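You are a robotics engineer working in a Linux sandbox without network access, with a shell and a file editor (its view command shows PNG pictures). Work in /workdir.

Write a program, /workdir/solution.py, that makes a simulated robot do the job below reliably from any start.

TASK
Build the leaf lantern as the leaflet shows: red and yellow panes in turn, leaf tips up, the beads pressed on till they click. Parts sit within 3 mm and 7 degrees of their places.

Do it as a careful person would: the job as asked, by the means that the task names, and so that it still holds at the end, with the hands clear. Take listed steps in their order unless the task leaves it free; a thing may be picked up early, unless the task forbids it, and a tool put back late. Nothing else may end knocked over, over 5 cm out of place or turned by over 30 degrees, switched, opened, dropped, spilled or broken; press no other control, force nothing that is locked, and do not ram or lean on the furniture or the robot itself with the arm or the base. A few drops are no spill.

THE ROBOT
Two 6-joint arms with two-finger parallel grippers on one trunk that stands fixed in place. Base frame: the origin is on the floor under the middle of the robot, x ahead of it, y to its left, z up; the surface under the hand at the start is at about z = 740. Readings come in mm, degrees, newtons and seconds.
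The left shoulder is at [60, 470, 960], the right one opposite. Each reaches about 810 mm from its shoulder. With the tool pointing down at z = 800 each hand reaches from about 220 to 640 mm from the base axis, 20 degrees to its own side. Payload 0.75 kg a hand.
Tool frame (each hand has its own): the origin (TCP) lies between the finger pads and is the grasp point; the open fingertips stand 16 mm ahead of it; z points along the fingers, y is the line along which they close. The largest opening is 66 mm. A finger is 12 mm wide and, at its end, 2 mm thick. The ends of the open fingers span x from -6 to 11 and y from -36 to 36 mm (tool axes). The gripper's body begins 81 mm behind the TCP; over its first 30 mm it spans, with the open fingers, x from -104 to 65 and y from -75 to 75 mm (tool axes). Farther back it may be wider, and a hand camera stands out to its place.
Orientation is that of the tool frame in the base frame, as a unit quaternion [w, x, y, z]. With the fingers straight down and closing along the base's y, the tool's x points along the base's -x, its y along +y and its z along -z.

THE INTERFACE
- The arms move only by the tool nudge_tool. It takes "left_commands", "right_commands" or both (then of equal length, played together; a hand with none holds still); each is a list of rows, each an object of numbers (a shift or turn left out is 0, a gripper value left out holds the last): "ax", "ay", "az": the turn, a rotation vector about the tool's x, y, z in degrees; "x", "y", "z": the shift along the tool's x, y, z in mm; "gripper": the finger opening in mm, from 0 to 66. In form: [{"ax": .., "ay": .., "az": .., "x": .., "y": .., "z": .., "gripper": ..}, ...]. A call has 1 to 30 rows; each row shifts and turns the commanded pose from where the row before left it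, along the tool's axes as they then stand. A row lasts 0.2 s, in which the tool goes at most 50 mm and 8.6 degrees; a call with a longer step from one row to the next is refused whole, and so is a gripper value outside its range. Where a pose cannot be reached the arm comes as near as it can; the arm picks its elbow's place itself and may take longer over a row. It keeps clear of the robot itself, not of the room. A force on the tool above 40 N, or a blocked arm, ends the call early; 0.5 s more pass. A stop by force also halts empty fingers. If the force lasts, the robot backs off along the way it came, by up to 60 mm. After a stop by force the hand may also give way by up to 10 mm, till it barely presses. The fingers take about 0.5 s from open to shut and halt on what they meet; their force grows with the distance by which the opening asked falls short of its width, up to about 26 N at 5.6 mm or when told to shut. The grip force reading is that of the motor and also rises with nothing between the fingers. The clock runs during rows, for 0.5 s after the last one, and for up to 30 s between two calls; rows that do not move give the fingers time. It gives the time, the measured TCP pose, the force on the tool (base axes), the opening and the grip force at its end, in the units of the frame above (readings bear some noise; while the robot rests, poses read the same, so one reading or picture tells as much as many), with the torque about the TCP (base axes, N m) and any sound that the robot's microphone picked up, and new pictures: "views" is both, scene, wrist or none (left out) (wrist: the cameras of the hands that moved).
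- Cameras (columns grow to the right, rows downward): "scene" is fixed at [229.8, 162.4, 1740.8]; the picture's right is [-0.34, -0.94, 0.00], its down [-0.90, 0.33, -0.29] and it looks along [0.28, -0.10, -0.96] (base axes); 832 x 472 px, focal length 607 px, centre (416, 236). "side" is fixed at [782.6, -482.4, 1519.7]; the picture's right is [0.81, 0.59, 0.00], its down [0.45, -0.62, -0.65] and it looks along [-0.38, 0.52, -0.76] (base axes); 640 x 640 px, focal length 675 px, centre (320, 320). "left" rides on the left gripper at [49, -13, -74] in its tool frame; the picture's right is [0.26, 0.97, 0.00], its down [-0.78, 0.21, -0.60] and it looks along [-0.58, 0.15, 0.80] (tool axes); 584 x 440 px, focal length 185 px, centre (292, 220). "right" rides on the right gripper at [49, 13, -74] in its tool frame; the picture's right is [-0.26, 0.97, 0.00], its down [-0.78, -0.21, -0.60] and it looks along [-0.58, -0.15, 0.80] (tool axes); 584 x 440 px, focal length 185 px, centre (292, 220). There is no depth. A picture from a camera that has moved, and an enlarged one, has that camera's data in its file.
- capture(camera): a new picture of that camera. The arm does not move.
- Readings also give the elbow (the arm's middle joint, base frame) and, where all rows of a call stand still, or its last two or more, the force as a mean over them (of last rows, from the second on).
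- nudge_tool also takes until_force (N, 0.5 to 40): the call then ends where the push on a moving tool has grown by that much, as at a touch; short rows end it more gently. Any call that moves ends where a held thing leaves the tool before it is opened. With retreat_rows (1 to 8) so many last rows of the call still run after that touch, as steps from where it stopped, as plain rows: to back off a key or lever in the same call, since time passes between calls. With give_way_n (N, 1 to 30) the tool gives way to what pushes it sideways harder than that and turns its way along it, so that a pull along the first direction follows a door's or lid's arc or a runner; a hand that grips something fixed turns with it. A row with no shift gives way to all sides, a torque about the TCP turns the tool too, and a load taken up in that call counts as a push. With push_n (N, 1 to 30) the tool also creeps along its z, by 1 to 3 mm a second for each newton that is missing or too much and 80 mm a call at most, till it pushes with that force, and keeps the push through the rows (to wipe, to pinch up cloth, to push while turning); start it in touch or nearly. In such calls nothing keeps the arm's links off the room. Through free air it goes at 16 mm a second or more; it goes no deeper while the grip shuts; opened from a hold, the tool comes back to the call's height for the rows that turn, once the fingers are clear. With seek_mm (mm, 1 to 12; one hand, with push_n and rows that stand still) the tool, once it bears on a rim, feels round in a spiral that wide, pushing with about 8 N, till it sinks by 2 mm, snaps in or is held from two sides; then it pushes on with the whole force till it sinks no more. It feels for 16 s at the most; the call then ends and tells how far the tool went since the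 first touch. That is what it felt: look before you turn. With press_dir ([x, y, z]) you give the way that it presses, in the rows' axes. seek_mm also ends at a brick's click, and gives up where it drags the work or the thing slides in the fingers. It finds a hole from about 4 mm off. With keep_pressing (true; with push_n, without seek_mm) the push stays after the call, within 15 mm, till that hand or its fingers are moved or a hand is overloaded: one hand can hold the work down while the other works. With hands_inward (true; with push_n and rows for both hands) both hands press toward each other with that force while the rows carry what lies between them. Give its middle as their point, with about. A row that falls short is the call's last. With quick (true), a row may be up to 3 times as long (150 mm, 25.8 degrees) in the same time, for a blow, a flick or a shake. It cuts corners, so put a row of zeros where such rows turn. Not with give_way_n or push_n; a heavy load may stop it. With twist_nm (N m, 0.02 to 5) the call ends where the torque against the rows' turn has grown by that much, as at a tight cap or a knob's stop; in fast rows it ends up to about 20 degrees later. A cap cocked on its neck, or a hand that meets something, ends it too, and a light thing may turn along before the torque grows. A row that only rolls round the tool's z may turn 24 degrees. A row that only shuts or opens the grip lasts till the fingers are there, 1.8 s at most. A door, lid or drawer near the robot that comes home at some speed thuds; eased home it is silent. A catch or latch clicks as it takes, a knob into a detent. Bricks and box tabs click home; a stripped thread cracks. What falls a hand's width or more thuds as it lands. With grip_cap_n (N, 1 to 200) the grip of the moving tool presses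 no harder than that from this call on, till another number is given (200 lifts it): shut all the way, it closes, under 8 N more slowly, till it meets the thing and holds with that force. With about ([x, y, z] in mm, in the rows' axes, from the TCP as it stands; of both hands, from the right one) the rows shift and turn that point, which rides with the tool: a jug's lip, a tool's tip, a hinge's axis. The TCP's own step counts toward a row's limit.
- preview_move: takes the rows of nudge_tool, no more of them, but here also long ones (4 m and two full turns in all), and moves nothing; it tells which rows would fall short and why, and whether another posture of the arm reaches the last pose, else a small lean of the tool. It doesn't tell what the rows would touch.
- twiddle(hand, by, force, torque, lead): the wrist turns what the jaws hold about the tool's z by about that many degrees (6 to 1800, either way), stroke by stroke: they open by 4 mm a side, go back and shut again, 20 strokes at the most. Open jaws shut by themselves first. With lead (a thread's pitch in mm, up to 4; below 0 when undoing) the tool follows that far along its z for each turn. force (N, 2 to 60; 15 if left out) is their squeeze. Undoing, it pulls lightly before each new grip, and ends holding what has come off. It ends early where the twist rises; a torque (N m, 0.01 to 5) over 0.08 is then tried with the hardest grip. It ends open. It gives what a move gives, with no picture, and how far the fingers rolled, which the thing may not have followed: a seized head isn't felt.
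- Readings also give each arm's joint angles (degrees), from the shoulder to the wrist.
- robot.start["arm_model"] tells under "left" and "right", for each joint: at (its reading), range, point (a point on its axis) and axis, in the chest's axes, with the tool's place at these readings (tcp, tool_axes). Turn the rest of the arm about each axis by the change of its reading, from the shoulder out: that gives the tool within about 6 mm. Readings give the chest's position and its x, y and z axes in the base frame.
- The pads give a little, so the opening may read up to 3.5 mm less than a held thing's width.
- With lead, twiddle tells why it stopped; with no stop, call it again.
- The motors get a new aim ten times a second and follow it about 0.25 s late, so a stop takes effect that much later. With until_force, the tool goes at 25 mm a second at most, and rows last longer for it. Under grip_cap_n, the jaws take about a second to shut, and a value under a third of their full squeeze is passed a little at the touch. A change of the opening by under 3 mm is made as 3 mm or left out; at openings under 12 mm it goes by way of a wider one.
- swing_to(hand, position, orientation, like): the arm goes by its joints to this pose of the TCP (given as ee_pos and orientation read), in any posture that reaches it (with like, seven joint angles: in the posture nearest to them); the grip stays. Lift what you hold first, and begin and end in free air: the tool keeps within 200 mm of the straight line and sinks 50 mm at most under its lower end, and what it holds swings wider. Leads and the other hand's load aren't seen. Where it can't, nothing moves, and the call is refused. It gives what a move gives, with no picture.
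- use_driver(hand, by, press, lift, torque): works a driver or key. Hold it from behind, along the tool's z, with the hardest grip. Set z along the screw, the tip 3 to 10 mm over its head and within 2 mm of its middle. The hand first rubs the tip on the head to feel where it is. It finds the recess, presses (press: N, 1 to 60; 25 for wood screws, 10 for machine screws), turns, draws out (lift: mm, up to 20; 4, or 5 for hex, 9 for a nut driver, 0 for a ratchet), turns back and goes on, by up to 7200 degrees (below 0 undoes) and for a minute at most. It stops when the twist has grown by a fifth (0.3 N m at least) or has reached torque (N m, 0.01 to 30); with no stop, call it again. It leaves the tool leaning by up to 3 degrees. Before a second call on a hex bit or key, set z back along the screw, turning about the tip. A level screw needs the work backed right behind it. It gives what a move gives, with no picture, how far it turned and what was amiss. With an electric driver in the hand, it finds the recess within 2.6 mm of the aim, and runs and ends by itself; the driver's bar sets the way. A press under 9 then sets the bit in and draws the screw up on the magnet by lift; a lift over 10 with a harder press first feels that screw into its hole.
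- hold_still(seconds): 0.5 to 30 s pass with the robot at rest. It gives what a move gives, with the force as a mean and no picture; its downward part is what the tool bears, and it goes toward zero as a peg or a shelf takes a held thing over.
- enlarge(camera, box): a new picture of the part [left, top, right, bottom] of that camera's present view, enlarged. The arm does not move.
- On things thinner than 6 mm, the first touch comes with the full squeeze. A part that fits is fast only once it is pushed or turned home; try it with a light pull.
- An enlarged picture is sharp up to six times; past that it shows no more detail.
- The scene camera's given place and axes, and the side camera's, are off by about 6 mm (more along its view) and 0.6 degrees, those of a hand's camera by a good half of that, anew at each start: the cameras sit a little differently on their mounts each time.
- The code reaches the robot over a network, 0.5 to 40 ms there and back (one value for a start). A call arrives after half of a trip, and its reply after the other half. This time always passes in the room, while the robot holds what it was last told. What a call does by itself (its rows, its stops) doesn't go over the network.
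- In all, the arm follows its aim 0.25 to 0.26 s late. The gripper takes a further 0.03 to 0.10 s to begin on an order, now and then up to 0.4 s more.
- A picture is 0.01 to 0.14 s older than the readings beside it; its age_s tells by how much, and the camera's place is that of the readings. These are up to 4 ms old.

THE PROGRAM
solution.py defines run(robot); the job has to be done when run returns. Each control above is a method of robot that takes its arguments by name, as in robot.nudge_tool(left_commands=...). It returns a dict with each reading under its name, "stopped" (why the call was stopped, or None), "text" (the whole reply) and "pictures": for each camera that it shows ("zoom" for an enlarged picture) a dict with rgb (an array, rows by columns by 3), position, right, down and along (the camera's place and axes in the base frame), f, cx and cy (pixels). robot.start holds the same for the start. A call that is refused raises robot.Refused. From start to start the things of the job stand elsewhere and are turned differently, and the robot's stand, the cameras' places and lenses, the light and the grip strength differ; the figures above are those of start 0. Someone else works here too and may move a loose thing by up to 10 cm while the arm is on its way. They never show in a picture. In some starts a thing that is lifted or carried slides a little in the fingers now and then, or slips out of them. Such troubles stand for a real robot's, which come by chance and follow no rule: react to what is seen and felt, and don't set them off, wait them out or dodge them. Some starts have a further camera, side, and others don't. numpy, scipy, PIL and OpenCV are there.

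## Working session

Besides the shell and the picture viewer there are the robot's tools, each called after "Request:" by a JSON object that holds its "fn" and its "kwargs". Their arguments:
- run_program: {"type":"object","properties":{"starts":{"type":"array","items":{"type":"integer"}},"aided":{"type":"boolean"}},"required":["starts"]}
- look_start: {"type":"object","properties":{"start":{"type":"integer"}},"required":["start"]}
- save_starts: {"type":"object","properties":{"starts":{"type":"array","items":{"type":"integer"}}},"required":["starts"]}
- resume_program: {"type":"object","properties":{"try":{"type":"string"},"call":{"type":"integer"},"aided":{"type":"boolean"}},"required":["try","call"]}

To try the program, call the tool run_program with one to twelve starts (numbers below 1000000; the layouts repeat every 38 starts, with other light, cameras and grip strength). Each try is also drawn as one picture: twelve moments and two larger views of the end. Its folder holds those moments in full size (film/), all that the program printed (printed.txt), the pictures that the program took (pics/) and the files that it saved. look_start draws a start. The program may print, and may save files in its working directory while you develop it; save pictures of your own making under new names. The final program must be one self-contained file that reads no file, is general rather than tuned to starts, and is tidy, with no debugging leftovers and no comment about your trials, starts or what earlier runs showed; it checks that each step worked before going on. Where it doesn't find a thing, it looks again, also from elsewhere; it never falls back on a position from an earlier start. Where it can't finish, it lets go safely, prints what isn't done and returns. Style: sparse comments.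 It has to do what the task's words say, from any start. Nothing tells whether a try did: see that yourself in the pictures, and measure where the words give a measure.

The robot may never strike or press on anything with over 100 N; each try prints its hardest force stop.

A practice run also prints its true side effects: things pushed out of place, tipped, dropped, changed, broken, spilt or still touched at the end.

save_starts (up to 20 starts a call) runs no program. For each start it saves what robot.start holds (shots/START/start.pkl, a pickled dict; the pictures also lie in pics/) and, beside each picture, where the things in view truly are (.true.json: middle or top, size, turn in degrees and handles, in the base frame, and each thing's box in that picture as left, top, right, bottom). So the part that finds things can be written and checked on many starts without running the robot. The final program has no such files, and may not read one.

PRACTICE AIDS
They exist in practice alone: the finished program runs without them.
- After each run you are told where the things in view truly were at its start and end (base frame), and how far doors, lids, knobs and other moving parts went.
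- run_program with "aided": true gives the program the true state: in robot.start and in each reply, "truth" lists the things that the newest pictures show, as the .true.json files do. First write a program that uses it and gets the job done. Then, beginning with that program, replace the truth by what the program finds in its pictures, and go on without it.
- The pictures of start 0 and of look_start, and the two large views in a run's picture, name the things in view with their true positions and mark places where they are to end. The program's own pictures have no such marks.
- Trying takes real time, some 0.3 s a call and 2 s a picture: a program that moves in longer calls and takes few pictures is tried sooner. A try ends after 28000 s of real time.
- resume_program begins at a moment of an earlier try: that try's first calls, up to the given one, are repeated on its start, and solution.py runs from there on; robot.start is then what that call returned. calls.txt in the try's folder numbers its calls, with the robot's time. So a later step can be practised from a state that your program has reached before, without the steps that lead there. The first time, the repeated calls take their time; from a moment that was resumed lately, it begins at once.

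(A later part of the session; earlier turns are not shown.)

```bash
cd /workdir && sed -n 1,400p src/i_job.py
```

```text
# ---------------------------------------------------------------- the job

POST_FOOT = BASE_TOP - TENON
SLOTS = {
    LIGHT: [shift(z=BASE_TOP - RECESS)],
    POST: [S @ upright((0, 0, POST_FOOT), 180) for S in SPOKES],
    PANE: [turn(EZ, 30 + 60 * k) @ shift(PIN_RING * math.cos(30 * RAD), 0, BASE_TOP) for k in range(6)],
    ROOF: [shift(z=POST_FOOT + POST_TOP)],
    BEAD: [S @ shift(z=POST_FOOT + POST_TOP + ROOF_THICK) for S in SPOKES],
}
KIT = [(BASE, 1, None), (POST, 6, None), (ROOF, 1, None), (LIGHT, 1, None), (PANE, 3, "red"), (PANE, 3, "yellow"),
       (BEAD, 6, None)]
FIRST_LOOKS = [(330, 130, 175, -20, 0), (330, 130, 170, -95, 0), (350, 150, 170, 50, 0), (440, 50, 175, -25, 25),
               (290, 270, 170, 0, -20), (450, 240, 175, -10, 15)]
SEARCHES = [(0.04, 0.25), (0.5, 0.75, 0.92), (0, 0.2, 0.4), (0.6, 0.8, 1)]
PRESSES = range(2, 33, 3)
ROUND_PIN, ROUND_GROOVES = block((-25, 25), (-25, 25), (-12, 30)), block((-10, 10), (-42, 42), (40, 108))
NEAR, FAR = (70, 100, 140, 190), (130, 160, 200, 250)


def corners(things):
    return np.concatenate([apply(t.T, t.kind.points) for t in things])


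def apart(kind, A, B):
    """How far the corners of a thing lie apart in two poses."""
    return np.linalg.norm(apply(A, kind.points) - apply(like(kind, B, A), kind.points), axis=1).max()


def like(kind, T, goal):
    """Of the poses that look like T, the nearest to the goal."""
    poses = T @ (turns(6) if kind is BASE else HANDLING[kind].turns)
    return max(poses, key=lambda pose: np.trace(pose[:3, :3].T @ goal[:3, :3]))


def face_on(normal):
    return lambda sight: 6 * (1 - abs(sight @ normal))


class Job:
    def __init__(self, robot):
        self.ears = Ears()
        self.arms = left, right = Arm(robot, "left", self.ears), Arm(robot, "right", self.ears)
        left.other, right.other = right, left
        self.bench = self.base = self.lost = self.slot = None
        self.failures, self.costs, self.colours = collections.Counter(), {}, None

    # ------------------------------------------------------------ moving

    def obstacles(self, arm):
        return Obstacles(self.bench.fixed + self.bench.solids(arm.thing) + arm.other.solids())

    def moved(self, arm, done):
        """After a move: is all well with the arm and what it holds?"""
        if arm.thing:
            arm.thing.T = arm.pose @ arm.hold
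            if arm.width < arm.held_width - min(4, arm.held_width / 2):
                thing, arm.thing = arm.thing, None
                raise Lost(thing, "slipped out of the fingers")
        if not done:
            raise Trouble("the %s arm was stopped" % arm.side)

    def line(self, arm, T, **options):
        self.moved(arm, arm.line(T, **options))

    def settle(self, arm, T, tip=(0, 0, 0), tol=(0.6, 1.5, 0.8)):
        arm.settle(T, tip, tol)
        self.moved(arm, True)

    def travel(self, arm, T, opening=None, parking=False):
        if not (parking or arm.other.parked or arm.other.thing):
            self.park(arm.other)
        obstacles, width = self.obstacles(arm), arm.width if opening is None else opening
        A = way_out(arm, arm.pose, obstacles, arm.width, width, (0, 3, 6, 12))
        B = way_out(arm, T, obstacles, width, arm.width, (0, 3))
        path = way_between(arm, A, B, obstacles, (arm.width, width))
        arm.parked = False
        if np.abs(gap(arm.pose, A)).max() > 1:
            self.line(arm, A)
        self.moved(arm, arm.follow(path, grip=opening, pause=1))
        if B is not T:
            self.line(arm, T, pause=1)

    def park(self, arm):
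        sign = 1 if arm.side == "left" else -1
        T = pointing((280, sign * 440, 270), -sign * 20)
        if self.bench:
            self.travel(arm, T, None if arm.thing else 66, parking=True)
        else:
            arm.follow(arm.curved(arm.q, arm.reachable(T)))
        arm.parked = True

    def go_see(self, pts, distances, dislike, busy=()):
        """Bring a free hand to where its camera shows these points, and tell which; None if none gets there."""
        free = [arm for arm in self.arms if not arm.thing]
        busy = list(busy) + [s for arm in self.arms if arm.thing for s in arm.solids()]
        found = vantage(free, Obstacles(self.bench.fixed + self.bench.solids() + busy), pts, distances, dislike)
        if found:
            self.travel(*found, 66)
            return found[0]

    def glance(self, *view):
        """Like go_see, for a view that can be done without."""
        try:
            return self.go_see(*view)
        except Trouble:
            return None

    # ------------------------------------------------------------ finding things

    def look(self, arm, *closer):
        """A picture, and enlarged ones of these sets of points."""
        view = arm.capture()
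        return [view] + [zoom for pts in closer if (zoom := arm.enlarge(view, pts))]

    def survey(self):
        """Calibrate both arms on the mat's grid, and find the kit."""
        views = []
        for arm in self.arms:
            arm.rest()
        for arm, sign in zip(self.arms, (1, -1)):
            self.park(arm.other)
            if arm.other.locks:
                arm.cal.x[12:18] = arm.other.cal.x[12:18]
            for x, y, z, yaw, tilt in FIRST_LOOKS:
                arm.follow(arm.curved(arm.q, arm.reachable(pointing((x, sign * y, z), sign * yaw, tilt))), pause=1)
                views.append(arm.capture())
            arm.parked = False
            if arm.locks < 3:
                raise Trouble("the mat's grid was not found")
        views = [v for v in views if v.locked]
        for attempt in range(4):
            self.bench = Bench(views, self.arms[0].trunk())
            self.bench.fixed.append((Solid(block((0, 900), (-900, 900), (0, 135))), np.eye(4)))
            views += self.sweep(self.bench.spread((0.04, 0.25, 0.5, 0.75, 0.92) if attempt else (0.04, 0.85)), views)
            self.bench = Bench(views, self.arms[0].trunk())
            missing = [kind.name for kind in self.find_missing(views) if kind is not BEAD]
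            if not missing:
                self.bench.add_holders()
                return
        raise Trouble("not all of the kit was found: " + ", ".join(missing))

    def sweep(self, points, before):
        """A picture of each of these places, from a new side."""
        views = []
        for point in points:
            seen = [unit(w.T[:3, 3] - point) for w in before + views if w.shows(w.project(point))]
            if arm := self.glance(point + ring(9), FAR, unlike(seen, 65)):
                views += self.look(arm)
        return views

    def find_missing(self, views, lost=None):
        """Look in the views for what the kit lacks, for the lost kind also as fallen; tell what it still lacks."""
        bench, lacking = self.bench, []
        if self.base and not bench.all(BASE) and self.feel_lantern(views) > 0.38:
            bench.things.append(self.base)
        for kind, count, colour in KIT:
            wanted = count - len(bench.all(kind, colour))
            if kind is lost and kind is not BASE:
                wanted -= sum(bench.find_again(views, kind, colour) for _ in range(wanted))
            elif wanted:
                wanted -= len(bench.find(views, kind, wanted, colour))
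            lacking += [kind] * (wanted > 0)
        for base in bench.all(BASE):
            if self.base not in (None, base):
                self.put_lantern(like(BASE, base.T, self.base.T))
                bench.things[bench.things.index(base)] = self.base
            self.base = self.base or base
        return lacking

    def search(self, kind, near=None):
        """Look for missing things of a kind: first round where one was, then all over the bench."""
        for arm in self.arms:
            if arm.thing and not arm.parked:
                self.park(arm)
        rounds = [self.bench.spread(shares) for shares in SEARCHES]
        if near is not None:
            rounds.insert(0, (*near[:2], 20) + ring(35, 0, 3))
        views = []
        for points in rounds:
            views += self.sweep(points, views)
            lacking = self.find_missing(views, kind)
            P('  search', kind.name, [k.name for k in lacking]); TR(self.arms[0].robot)  # dev
            if kind not in lacking:
                break
        SHOW('search', views, self.bench.all(kind)[-1:] or [self.base], [])  # dev

    def examine(self, thing):
        """See from close by how a stray thing lies."""
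        kind, views, sights, share = thing.kind, [], [], 0
        for n in range(4):
            anew, square = unlike(sights, 48), face_on(thing.T[:3, 0])
            arm = self.glance(thing.middle + ring(kind.radius / 2), NEAR if kind is BEAD else FAR,
                              lambda sight: anew(sight) + (kind is PANE) * square(sight) / 2)
            if not arm:
                break
            box = block(*zip(kind.points.min(0) - 9, kind.points.max(0) + 9))
            views.append(self.look(arm, apply(thing.T, box))[-1])
            sights.append(unit(views[-1].T[:3, 3] - thing.middle))
            if n:
                share, clarity = (self.bench.pose_bead if kind is BEAD else self.bench.pose_fallen)(thing, views)
                P('  examine', thing.middle, round(lean(thing.T)), round(share, 2), round(clarity, 2))  # dev
                SHOW('examine', views, [thing], self.bench.solids(thing))  # dev
                if share < POSTURES[kind].good or clarity > 0.15 and (kind is BEAD or n > 1):
                    break
        if share < POSTURES[kind].good:
            raise Lost(thing, "is not where it was")
        thing.sure, thing.origin = True, thing.T
        self.claim(thing)

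    def claim(self, thing):
        """Take note if a thing has dropped into a slot, or part of the way."""
        for k in self.open_slots(thing.kind):
            place = self.base.T @ SLOTS[thing.kind][k]
            off = thing.middle - apply(place, thing.kind.middle)
            if lean(thing.T) < 10 and np.hypot(*off[:2]) < 6:
                thing.sunk = max(0, HANDLING[thing.kind].entry - off[2])
                belongs = thing.kind is not PANE or thing.colour == self.colours[k]
                if belongs and apart(thing.kind, place, thing.T) < 2.5:
                    thing.T, thing.slot, thing.fast, thing.sunk = place, k, thing.kind is not BEAD, 0.0

    def locate(self, arm, thing):
        """Look again at a thing that is about to be taken."""
        views, before = self.look(arm, corners([thing])), thing.T
        tilt, yaw = {PANE: (1.5, 1), POST: (0.7, 0.1)}.get(thing.kind, (0.7, 4)) if lean(before) < 10 else (0.7, 4)
        if arm.other.thing is thing:
            found = self.bench.refit(thing, views, (2, 2, 2), (2, 2, 2), arm.other.solids())
        else:
            found = self.bench.refit(thing, views, (1.2, 1.2, 0.2), (tilt, tilt, yaw))
            if found.share < (0.4 if thing.kind in (PANE, BEAD) else 0.6):
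                wide = self.bench.refit(thing, views, (7, 7, 0.2), (tilt, tilt, 3 * yaw))
                found = wide if wide.share > found.share + 0.1 else found
        P('  locate', thing.kind.name, gap(before, found.T) / DEG, round(found.share, 2), found.count, views[0].locked)  # dev
        SHOW('locate', views, [Thing(thing.kind, found.T)], self.bench.solids(thing))  # dev
        if found.count > 20 and found.share < 0.28:
            if arm.other.thing is thing:
                raise Trouble("the offered part was not seen")
            raise Lost(thing, "is not where it was")
        thing.T = found.T
        if apart(thing.kind, before, found.T) > 9:
            raise Trouble("the %s has moved" % thing.kind.name)

    def feel_hold(self, arm, views):
        """Measure how the thing lies in the fingers."""
        thing, tool = arm.thing, arm.pose
        thing.T, pad = tool @ arm.hold, tool @ shift(2, 0, 8)
        blockers = self.bench.solids(thing)
        fall = np.r_[EZ - tool[2, 1] * tool[:3, 1], 0, 0, 0]
        found = fit([thing], views, blockers, pad, doubt((1.2, 0.5, 1.2), (0.7, 2, 1), tool))
        slipped = doubt((2.5, 0.5, 2.5), (1, 2.5 if thing.kind is BEAD else 10, 2), tool) + 20 * np.outer(fall, fall)
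        wide = fit([thing], views, blockers, pad, slipped)
        if wide.share > max(found.share + 0.06, 0.4) and wide.count > found.count / 2:
            found = wide
        P('  hold', thing.kind.name, gap(inv(tool) @ pad, inv(tool) @ found.T) / DEG, round(found.share, 2), round(wide.share, 2), found.count, len(views))  # dev
        thing.T = found.T @ inv(pad) @ thing.T
        if thing.kind is POST and thing.stray:
            roll, clarity = groove_roll(views, thing, blockers)
            P('  roll', round(roll), round(clarity, 1))  # dev
            thing.T = thing.T @ turn(EZ, roll * (clarity > 3 and abs(roll) > 8))
        SHOW('hold', views, [thing], blockers)  # dev
        arm.hold = inv(tool) @ thing.T

    def lantern(self):
        return [t for t in self.bench.things if t is not self.base and t.slot is not None] + [self.base]

    def put_lantern(self, T):
        move = T @ inv(self.base.T)
        for part in self.lantern():
            part.T = T if part is self.base else move @ part.T

    def feel_lantern(self, views):
        """Measure where the base and the parts on it are, and tell how much of their outline shows there."""
        parts, before = self.lantern(), self.base.T
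        blockers = self.bench.solids(*parts)
        found = fit(parts, views, blockers, before, doubt((0.6, 0.6, 0.15), (0.03, 0.03, 0.5)))
        if found.share < 0.5:
            wide = fit(parts, views, blockers, before, doubt((6, 6, 0.15), (0.03, 0.03, 5)))
            found = wide if wide.share > found.share + 0.1 else found
        P('  lantern', gap(before, found.T) / DEG, round(found.share, 2), found.count, views and views[0].locked)  # dev
        if found.count > 40 and found.share >= 0.2:
            self.put_lantern(upright((*found.T[:2, 3], before[2, 3]), heading(found.T)))
        elif found.count > 40 and self.base in self.bench.things:
            SHOW('nolantern', views, parts, blockers)  # dev
            raise Lost(self.base, "is not where it was")
        if views: SHOW('lantern', views, parts, blockers)  # dev
        return found.share

    def watch(self, arm, pts, but=None):
        """A close picture of these points at the lantern, its camera's place set right by the lantern itself."""
        view = self.look(arm, pts)[-1]
        view.mask(arm.other.solids())
        parts = [part for part in self.lantern() if part is not but]
        found = fit(parts, [view], self.bench.solids(*parts), self.base.T, doubt((2.5, 2.5, 1.5), (0.05, 0.05, 0.5)))
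        P('  watch', gap(self.base.T, found.T) / DEG, round(found.share, 2), found.count)  # dev
        view.T = self.base.T @ inv(found.T) @ view.T
        return [view] if found.share > 0.3 else []

    # ------------------------------------------------------------ handling

    def take(self, thing, arm, grasp, pose):
        thing.T = like(thing.kind, thing.T, pose)
        giver = arm.other if arm.other.thing is thing else None
        self.travel(arm, thing.T @ grasp.pose @ shift(z=-STAND_OFF), grasp.opening)
        self.locate(arm, thing)
        self.line(arm, thing.T @ grasp.pose @ shift(z=-20), step=12)
        self.settle(arm, thing.T @ grasp.pose @ shift(z=-20), tol=(1.2, 2, 1.5))
        self.locate(arm, thing)
        self.line(arm, raised(thing.T @ grasp.pose, grasp.deeper), step=8)
        self.settle(arm, raised(thing.T @ grasp.pose, grasp.deeper), tol=(0.8, 1, 1))
        if grasp.deeper:
            self.moved(arm, arm.descend(raised(thing.T @ grasp.pose, -grasp.deeper), (0, 0, 16)))
        seen = gap(inv(grasp.pose), inv(arm.pose) @ thing.T)
        width = arm.grip(0)
        P('  grip', arm.side, width, round(arm.off, 2), seen / DEG)  # dev
        if not grasp.width - min(4, grasp.width * 0.7) < width < grasp.width + 2:
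            self.let_go(arm, grasp)
            thing.sure = not thing.stray
            raise Trouble("the fingers missed the " + thing.kind.name)
        arm.thing, arm.grasp, arm.held_width = thing, grasp, width
        arm.hold = turn(EY, seen[4] / RAD) @ inv(grasp.pose)
        at = apply(inv(thing.T), apply(arm.pose, (2, 0, 8)))
        arm.hold = shift(*((2, 0, 8) - apply(arm.hold, at)) * (1, 0, 1)) @ arm.hold
        if giver:
            self.let_go(giver, giver.grasp)
            self.park(giver)
        else:
            self.draw(arm, raised(arm.pose, HANDLING[thing.kind].lift + thing.sunk))
        self.feel_hold(arm, self.look(arm, corners([thing])))

    def draw(self, arm, T):
        """Rise to T by short stages, so that a thing which binds in its seat takes nothing along."""
        start, stalls = arm.pose, 0
        while (left := T[2, 3] - arm.pose[2, 3]) > 3:
            self.line(arm, raised(T, min(7 + 3 * stalls - left, 3 + 2 * stalls)), step=8, free=False)
            stalls += T[2, 3] - arm.pose[2, 3] > left - 1
            P('  draw', gap(T, arm.pose) / DEG, stalls)  # dev
            if stalls > 3:
                self.line(arm, start, step=8, free=False)
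                self.let_go(arm, arm.grasp)
                raise Trouble("a part binds in its seat")
        arm.thing.sunk = 0.0

    def let_go(self, arm, grasp):
        arm.thing = None
        arm.send([arm.q + arm.bands.lead(arm.q, 0)], pause=3, grip=grasp.opening)
        for back in (STAND_OFF, 30, 15):
            if path := arm.straight(arm.pose, arm.pose @ shift(z=-back), 12):
                arm.follow(path, pause=1)
                break

    def offer(self, thing, arm, grasp, tool):
        self.travel(arm, tool)
        self.feel_hold(arm, self.look(arm, corners([thing])))

    def rest(self, thing, arm, grasp, pose):
        self.travel(arm, raised(pose, 15) @ inv(arm.hold))
        self.feel_hold(arm, self.look(arm, corners([thing])))
        self.settle(arm, raised(pose, 6) @ inv(arm.hold), tol=(3, 2, 1.5))
        self.line(arm, raised(pose, -0.7) @ inv(arm.hold), step=4, free=False)
        thing.T = shift(*thing.middle[:2] - apply(pose, thing.kind.middle)[:2]) @ pose
        thing.sure = not thing.stray
        self.let_go(arm, grasp)

    def post_watcher(self, arm, pose):
        """Bring the free hand to watch a fitting that the holding hand's camera can't judge."""
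        tools = [raised(pose, h) @ inv(arm.hold) @ shift(z=-back) for h in (0, 45, 90) for back in (0, STAND_OFF)]
        busy = [s for T in tools if (q := arm.reachable(T, 3, 2)) is not None for s in arm.solids(q)]
        if arm.thing.kind is ROOF:
            return self.go_see(apply(pose, ring(75, -25)), (190, 230, 280), unlike([], 25), busy)
        if arm.thing.kind is PANE and arm.grasp.width < PANE_WIDE / 2:
            return self.go_see(apply(pose, block((0,), (-15, 15), (112, 130, 150))), FAR, face_on(pose[:3, 0]), busy)
        if arm.thing.kind is BEAD and lean(tools[0]) < 158:
            return self.go_see(apply(pose, np.r_[ring(7, 13), ring(3, 6)]), FAR, face_on(tools[0][:3, 1]), busy)

    def fit(self, thing, arm, grasp, pose):
        kind, handling = thing.kind, HANDLING[thing.kind]
        place, foot = inv(self.base.T) @ pose, kind.points[kind.points[:, 2] < 1]

        def tool(height, aside=(0, 0)):
            return shift(*aside, height) @ self.base.T @ place @ inv(arm.hold)

        def measure():
            low = apply(thing.T, kind.points[kind.points[:, 2] < 25])
            views = self.look(arm, np.r_[low, low - (0, 0, 15)])
            if kind is not ROOF:
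                self.feel_lantern(views)
            elif watcher:
                self.feel_lantern(self.look(watcher, corners(self.lantern())))
            if kind is not ROOF and watcher:
                around = apply(pose, ROUND_PIN if kind is BEAD else ROUND_GROOVES)
                views += self.watch(watcher, np.r_[corners([thing]), around])
            self.feel_hold(arm, views)
            TR(arm.robot)  # dev

        error = lambda: gap(self.base.T @ place, arm.pose @ arm.hold) / DEG  # dev
        self.travel(arm, tool(handling.clear + 5))
        watcher = self.post_watcher(arm, pose)
        measure()
```

```bash
cd /workdir && sed -n 400,710p src/i_job.py; cat src/z_main.py
```

```text
        measure()
        self.settle(arm, tool(handling.clear), arm.hold[:3, 3], (1, 2, 1))
        probe, aside = min(handling.entry, 8), np.zeros(2)
        enough = 5 if kind is BEAD else probe / 2 - 0.5
        self.ears.clicked = False
        for attempt in range(8):
            self.line(arm, tool(handling.entry + 4, aside), step=6)
            measure()
            self.settle(arm, tool(handling.entry + 3, aside), arm.hold[:3, 3], (0.45, 1.2, 0.7))
            P('  hover', error(), round(arm.off, 2))  # dev
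            unstrained = self.base.T
            if kind is BEAD:
                self.moved(arm, arm.descend(tool(handling.entry - probe, aside), arm.hold[:3, 3]))
            else:
                self.line(arm, tool(handling.entry - probe, aside), step=4, free=False, pause=1)
            P('  probe', error(), arm.force)  # dev
            measure()
            P('  seen', error())  # dev
            miss = apply(thing.T, foot) - apply(self.base.T @ place, foot)
            entered = miss[:, 2].max() < handling.entry - enough and np.linalg.norm(miss[:, :2].mean(0)) < 3.5
            if entered or self.ears.clicked:
                seat = seating(arm, arm.held(3), kind, self.base.T @ place, self.bench.obstacles(thing))
                break
            self.line(arm, tool(handling.entry + 7), step=6, free=False)
            aside = ring(0.5 + attempt * 0.12, 0, 1, 137 * attempt)[0, :2] * (attempt > 0)
        else:
            seat = None
        if not seat:
            thing.sunk = probe
            self.draw(arm, tool(handling.clear))
            raise Trouble("the %s does not go in" % kind.name)
        if kind is BEAD and not seat[1]:
            self.put_lantern(unstrained)
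            self.moved(arm, arm.descend(tool(0), arm.hold[:3, 3]))
            self.press(arm, apply(arm.hold, kind.middle), apply(self.base.T @ place, kind.middle))
        else:
            self.line(arm, tool(seat[1] - 1), step=10, free=False)
        P('  home', error(), arm.force, seat[1])  # dev
        thing.T, thing.slot = self.base.T @ place, self.slot
        self.let_go(arm, grasp)
        thing.fast = kind is not BEAD or self.ears.clicked
        if not (kind is BEAD and thing.fast):
            pts = np.r_[corners([thing]), corners([thing]) + (0, 0, 15)]
            self.check(thing, self.watch(watcher or arm, pts, thing), seat[1])

    def press(self, arm, tip, point):
        """Bear on a bead harder and harder till it clicks or slips, keeping the tool's point tip over a point."""
        q, aside = arm.q, np.zeros(3)
        for force, sway in [(force, 0) for force in PRESSES] + [(PRESSES[-2], sway) for sway in ring(1.5, 0, 4)]:
            off = apply(arm.pose, tip) - point
            if self.ears.clicked or off[2] < -3.5 or np.hypot(*off[:2]) > 4.5 or arm.force[2] > 35:
                break
            aside += 0.8 * (sway - off) * (1, 1, 0)
            if not arm.press(q, point, force, aside):
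                break
            P('  press', force, aside[:2], apply(arm.pose, tip) - point, 'dq', (arm.q - q) / RAD, 'lead', (arm.command - arm.q) / RAD, arm.force, self.ears.clicked, self.ears.beads_on)  # dev

    def click(self, bead):
        """Press home a bead that sits on its pin."""
        obstacles = self.bench.obstacles(bead)
        ways = []
        for arm, grasp in itertools.product(self.arms, PRESSING):
            if found := taking(arm, grasp, BEAD, bead.T, obstacles, 15):
                cost = found[0] + grasp.cost + arm.parked / 2 + 2 * self.failures["click", arm, grasp.name]
                ways.append((cost, arm, grasp, found[1]))
        if not ways or self.failures["click"] > 6:
            raise Defeat("a bead could not be pressed home")
        _, arm, grasp, pose = min(ways, key=lambda way: way[0])
        self.failures.update(["click", ("click", arm, grasp.name)])
        place, tip = inv(self.base.T) @ pose @ grasp.pose, apply(inv(grasp.pose), (0, 0, BEAD_HIGH))
        over = raised(place, 0 if grasp.opening else 5)
        P('click', arm.side, grasp.name)  # dev
        self.travel(arm, self.base.T @ over @ shift(z=-STAND_OFF), grasp.opening)
        for back in (20, 0):
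            self.feel_lantern(self.look(arm, corners([bead]) - (0, 0, 8)))
            self.line(arm, self.base.T @ over @ shift(z=-back), step=8)
            self.settle(arm, self.base.T @ over @ shift(z=-back), tip, (0.7 + back / 30, 1.2, 1.5))
        self.ears.clicked = False
        P('  over', apply(arm.pose, tip) - apply(self.base.T @ place, tip))  # dev
        if grasp.opening:
            arm.grip(0)
        else:
            self.moved(arm, arm.descend(self.base.T @ place, tip))
        self.press(arm, tip, apply(self.base.T @ place, tip))
        P('  regrip', arm.width); SHOW('pressed', self.look(arm, corners([bead])), [bead], []); TR(arm.robot)  # dev
        if not grasp.opening:
            self.line(arm, self.base.T @ raised(place, 8), step=6, free=False)
        self.let_go(arm, grasp)
        bead.fast |= self.ears.clicked
        if not self.ears.clicked:
            self.check(bead, [], 0)

    def rise(self, bead):
        """How far a bead stands over its place."""
        arm = self.glance(bead.middle + ring(9), FAR, unlike([], 20))
        views = self.watch(arm, apply(bead.T, ROUND_PIN), bead) if arm else []
        found = self.bench.refit(bead, views, (0.4, 0.4, 1.5), (0, 0, 0))
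        P('  rise', bead.slot, gap(bead.T, found.T)[:3], round(found.share, 2), found.count); TR(self.arms[0].robot)  # dev
        return found.T[2, 3] - bead.T[2, 3]

    def check(self, part, views, drop):
        """See that a part which was let go sits in its place."""
        kind, sights = part.kind, []
        for more in (True, True, False):
            there = self.bench.refit(part, views, (0.7, 0.7, 0.5), (0.7, 0.7, 1))
            found = self.bench.refit(part, views, (2.5, 2.5, 2.5 + drop / 2), (3, 3, 3))
            astray = found.share > there.share + 0.08 and apart(kind, part.T, found.T) > 3
            P('  check', gap(part.T, found.T) / DEG, round(there.share, 2), round(found.share, 2), there.count); TR(self.arms[0].robot)  # dev
            if views: SHOW('check', views, [Thing(kind, found.T)], self.bench.solids(part))  # dev
            if there.count > 15 and there.share > 0.4 and not astray:
                return
            pts = apply(part.T, kind.middle + 0.5 * (kind.points - kind.middle))
            if more and (arm := self.glance(pts, FAR, unlike(sights, 35))):
                views = views + self.watch(arm, corners([part]), part)
                sights.append(unit(arm.pose[:3, 3] - part.middle))
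        if there.count > 15 and max(there.share, found.share) < 0.25:
            part.slot = None
            raise Lost(part, "is not in its place")
        if astray:
            part.sunk = max(0, part.T[2, 3] + HANDLING[kind].entry - found.T[2, 3])
            part.T, part.slot = found.T, None
            raise Trouble("the %s is not home" % kind.name)

    # ------------------------------------------------------------ the steps of the leaflet

    def open_slots(self, kind):
        return sorted(set(range(len(SLOTS[kind]))) - {part.slot for part in self.bench.all(kind) if part.fast})

    def next_slot(self, kind):
        """The open slot that would suffer most from being left to the last, unless its best pane is still hemmed in."""
        def cost(k, others):
            obstacles = Obstacles(self.bench.fixed + self.bench.solids() + [
                s for j in others if j != k for s in Thing(kind, self.base.T @ SLOTS[kind][j]).solids])
            best = 99
            for grasp in sorted(HANDLING[kind].grasps, key=lambda g: g.cost):
                for arm in self.arms if grasp.cost < best else ():
                    best = min(best, (fitting(arm, grasp, kind, self.base.T @ SLOTS[kind][k], obstacles) or [99])[0])
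            return best

        @functools.cache
        def regret(k):
            loose = self.loose(kind, k)
            found = loose and self.plan(loose, kind, k)
            return found[2] - self.match(loose, [j for j in slots if j % 2 == k % 2]) if found else 99

        slots = self.open_slots(kind)
        if len(slots) == 1:
            return slots[0]
        order = sorted(slots, key=lambda k: 0.99 * cost(k, ()) - cost(k, slots))
        for k in order:
            if kind is not PANE or regret(k) < 4:
                return k
        return min(order, key=regret)

    def loose(self, kind, slot):
        things = [t for t in self.bench.all(kind, self.colours[slot] if kind is PANE else None) if t.slot is None]
        aboard = [t for t in things
                  if t.middle[2] > BASE_TOP and np.hypot(*(t.middle - self.base.middle)[:2]) < BASE.radius]
        return aboard or things

    def match(self, panes, slots):
        """The least cost of bringing these panes to these slots."""
        orders = itertools.permutations(panes)
        return min(sum(self.costs.get(pair, 10) for pair in zip(order, slots)) for order in orders)

    def lay_out(self):
        """Reckon what each pane would cost in each slot, and choose which slots are to be the red ones."""
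        panes, bench = self.bench.all(PANE), copy.copy(self.bench)
        for pane, k in itertools.product(panes, range(6)):
            bench.things = [t for t in self.bench.things if t is pane or t not in panes]
            found = best_route(bench, self.arms, {pane: 0}, self.base.T @ SLOTS[PANE][k], collections.Counter())
            self.costs[pane, k] = found[2] if found else 80
        reds, yellows = self.bench.all(PANE, "red"), self.bench.all(PANE, "yellow")
        first = min((0, 1), key=lambda k: self.match(reds, range(k, 6, 2)) + self.match(yellows, range(1 - k, 6, 2)))
        self.colours = ["red" if k % 2 == first else "yellow" for k in range(6)]

    def plan(self, loose, kind, slot):
        others = [k for k in self.open_slots(PANE) if k != slot and k % 2 == slot % 2]
        things = {thing: self.match([t for t in loose if t is not thing], others) if kind is PANE else 0
                  for thing in loose}
        return best_route(self.bench, self.arms, things, self.base.T @ SLOTS[kind][slot], self.failures)

    def advance(self, kind):
        """Plan from the present state, and take the plan's first step."""
        if self.lost:
            thing, self.lost = self.lost, None
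            self.search(thing.kind, thing.middle)
        for part in self.bench.all(kind):
            if not part.sure and kind is not BEAD:
                return self.examine(part)
            if part.slot == self.slot and self.bench.all(BASE):
                return self.click(part)
        loose = self.loose(kind, self.slot)
        if not loose or not self.bench.all(BASE):
            self.failures["search"] += 1
            if self.failures["search"] > 2:
                raise Defeat("a %s was not found" % (BASE if loose else kind).name)
            return self.search(BASE if loose else kind)
        found = self.plan(loose, kind, self.slot)
        if not found:
            for arm in self.arms:
                if arm.thing:
                    return self.put_down(arm)
            thing = min(loose, key=lambda thing: thing.sure)
            if not thing.sure:
                return self.examine(thing)
            self.failures["plan"] += 1
            if self.failures["plan"] > 2:
                raise Defeat("the hands have no way to fit a " + kind.name)
            raise Lost(thing, "needs another look")
        thing, steps = found[:2]
        P(kind.name, self.slot, 'from', thing.T[:3, 3], round(found[2], 1), [(s.verb, s.arm.side[0], s.grasp.name, s.grasp.slack) for s in steps])  # dev
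        if not thing.sure:
            return self.examine(thing)
        for step in steps[:2 if steps[0].verb == "offer" else 1]:
            try:
                getattr(self, step.verb)(thing, *step[1:])
            except Lost:
                raise
            except Trouble:
                self.failures[step.verb, step.arm, step.grasp.name] += 1
                raise

    def attempt(self, step, *arguments):
        """Take a step, and tell what went wrong in it."""
        try:
            step(*arguments)
        except Trouble as trouble:
            P('  TROUBLE', trouble); TR(self.arms[0].robot)  # dev
            if isinstance(trouble, Lost) and trouble.thing in self.bench.things:
                self.lost = trouble.thing
                self.bench.things.remove(self.lost)
            checkpoint(self.arms[0].robot, self, 'trouble')  # dev
            return str(trouble)

    def fill(self, kind):
        """Fit all parts of a kind, going on from whatever happens."""
        while self.open_slots(kind):
            self.failures.clear()
            self.slot, last = self.next_slot(kind), "too many steps"
            for _ in range(30):
                last = self.attempt(self.advance, kind) or last
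                if self.slot not in self.open_slots(kind):
                    break
            else:
                raise Defeat(last)
            checkpoint(self.arms[0].robot, self, '%s %d' % (kind.name, self.slot))  # dev

    def build(self):
        self.fill(LIGHT)
        self.fill(POST)
        self.lay_out()
        self.fill(PANE)
        self.fill(ROOF)
        self.ears.beads_on = 0
        if len(self.bench.all(BEAD)) < 6:
            self.search(BEAD)
        self.fill(BEAD)
        for _ in range(3):
            for bead in sorted(self.bench.all(BEAD), key=self.rise, reverse=True) if self.ears.beads_on < 6 else ():
                if self.ears.beads_on < 6 and bead in self.lantern():
                    self.failures.clear()
                    self.attempt(self.click, bead)
                    self.fill(BEAD)
        if self.ears.beads_on < 6:
            raise Defeat("a bead came loose and could not be pressed home")

    def put_down(self, arm):
        """Set what the arm holds back in its place or on a free part of the mat, upright if that can be done."""
        thing, grasp = arm.thing, arm.held(2)
        obstacles = self.bench.obstacles(thing)
        for T in [thing.origin] + list(rests(self.bench, self.arms, thing)) * (thing.kind not in (POST, PANE)):
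            if found := taking(arm, grasp, thing.kind, T, obstacles, 15):
                return self.rest(thing, arm, grasp, found[1])
        spots, free = clearings(self.bench, thing, 45, 25.0)
        pts = np.r_[arm.hand.cloud(grasp.opening).pts, apply(arm.hold, thing.kind.points)]
        for spot in spots[np.argsort(-free)]:
            tools = [pointing(spot, yaw, tilt) for yaw in ALL_ROUND for tilt in range(-60, 61, 15)]
            tools = [raised(tool, 2 - apply(tool, pts)[:, 2].min()) for tool in tools]
            for tool in sorted(tools, key=lambda tool: apply(tool @ arm.hold, thing.kind.middle)[2]):
                poses = tool, raised(tool, 15), tool @ shift(z=-STAND_OFF)
                within = all(arm.reachable(T) is not None for T in poses)
                if within and room(arm, raised(tool, 5), obstacles, grasp.opening) > 4:
                    self.travel(arm, poses[1])
                    self.line(arm, tool, step=4, free=False)
                    self.let_go(arm, grasp)
                    raise Lost(thing, "was laid aside")
        raise Defeat("there is no free place for the " + thing.kind.name)

    def finish(self):
        """Empty both hands and take them clear of the work."""
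        for arm in sorted(self.arms, key=lambda arm: not arm.thing) * 2:
            try:
                if arm.thing:
                    self.put_down(arm)
                if not arm.parked:
                    self.park(arm)
            except (Trouble, Defeat, arm.robot.Refused) as trouble:
                print("While clearing the hands, %s." % trouble)

    def undone(self):
        counts = {kind: len(self.open_slots(kind) if self.bench else SLOTS[kind]) for kind in SLOTS}
        counts[BEAD] = max(counts[BEAD], 6 - self.ears.beads_on)
        return ", ".join("%d x %s" % (count, kind.name) for kind, count in counts.items() if count)


def run(robot):
    robot = Counted(robot)  # dev
    job = Job(robot)
    try:
        job.survey()
        checkpoint(robot, job, 'survey')  # dev
        job.build()
        report = "The lantern is built."
    except (Trouble, Defeat, robot.Refused) as problem:
        report = "Stopped: %s. Not fitted: %s." % (problem, job.undone())
    job.finish()
    P(report); TR(robot, 'end'); checkpoint(robot, job, 'end')  # dev
    print(report)
```

```bash
cd /workdir && grep -H -B1 'MAT SLID' runs/0[2-3]*/log.txt | cut -c1-200 | tail -50; grep -H 'mat?' runs/03*/log.txt | cut -c1-200 | tail -30
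```

```text
runs/025_start40/log.txt-  mat? [ 7.94 -2.62 -0.37 -0.05 -0.04 -0.72] 507.9180845073356
runs/025_start40/log.txt:  MAT SLID [ 2.76  3.52 -0.02 -0.01 -0.   -0.73]
--
runs/025_start40/log.txt-  mat? [11.57 21.05  0.1   0.   -0.02  6.08] 1523.6890967094198
runs/025_start40/log.txt:  MAT SLID [ 29.49 -29.7    0.09  -0.    -0.     5.93]
--
runs/025_start40/log.txt-  mat? [ 3.1  -0.45 -0.79 -0.18 -0.01 -0.41] 126.78312193613779
runs/025_start40/log.txt:  MAT SLID [ 2.3   2.58  0.07 -0.   -0.   -0.41]
--
runs/025_start43/log.txt-  mat? [-11.92 -21.33  -0.42  -0.04  -0.08  -4.38] 1010.1339307060772
runs/025_start43/log.txt:  MAT SLID [-17.54   7.62   0.03   0.    -0.    -4.37]
--
runs/025_start46/log.txt-  mat? [ 0.18 -9.88  0.12 -0.06  0.2   0.11] 914.2966806712894
runs/025_start46/log.txt:  MAT SLID [  0.63 -10.78   0.12  -0.    -0.01   0.08]
--
runs/025_start46/log.txt-  mat? [-0.54 10.16 -0.4  -0.14 -0.17 -0.01] 534.8005521431286
runs/025_start46/log.txt:  MAT SLID [-0.11  9.81 -0.01 -0.   -0.   -0.01]
--
runs/036_start167/log.txt-  mat? [ -0.08 -20.18  -0.14   0.    -0.02   0.04] 1941.7193504873246
runs/036_start167/log.txt:  MAT SLID [  0.01 -20.32  -0.01  -0.    -0.     0.04]
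runs/036_start164/log.txt:  mat? [ -0.77  -2.59 -22.13   0.02   0.04   0.12] 3716.765864981299
runs/036_start164/log.txt:  mat? [-20.47 -12.49 -21.93   0.11  -0.02   0.08] 6586.414732666689
runs/036_start164/log.txt:  mat? [ -5.11 -19.99 -26.38   0.08   0.05   0.11] 5901.135172946728
runs/036_start164/log.txt:  mat? [-14.91   0.11 -26.58 -21.56 -21.27 -11.6 ] 88823.34643201005
runs/036_start166/log.txt:  mat? [ -0.01 -10.16   4.55   0.37   0.59   0.01] 458.9042924031162
runs/036_start167/log.txt:  mat? [ -0.08 -20.18  -0.14   0.    -0.02   0.04] 1941.7193504873246
```

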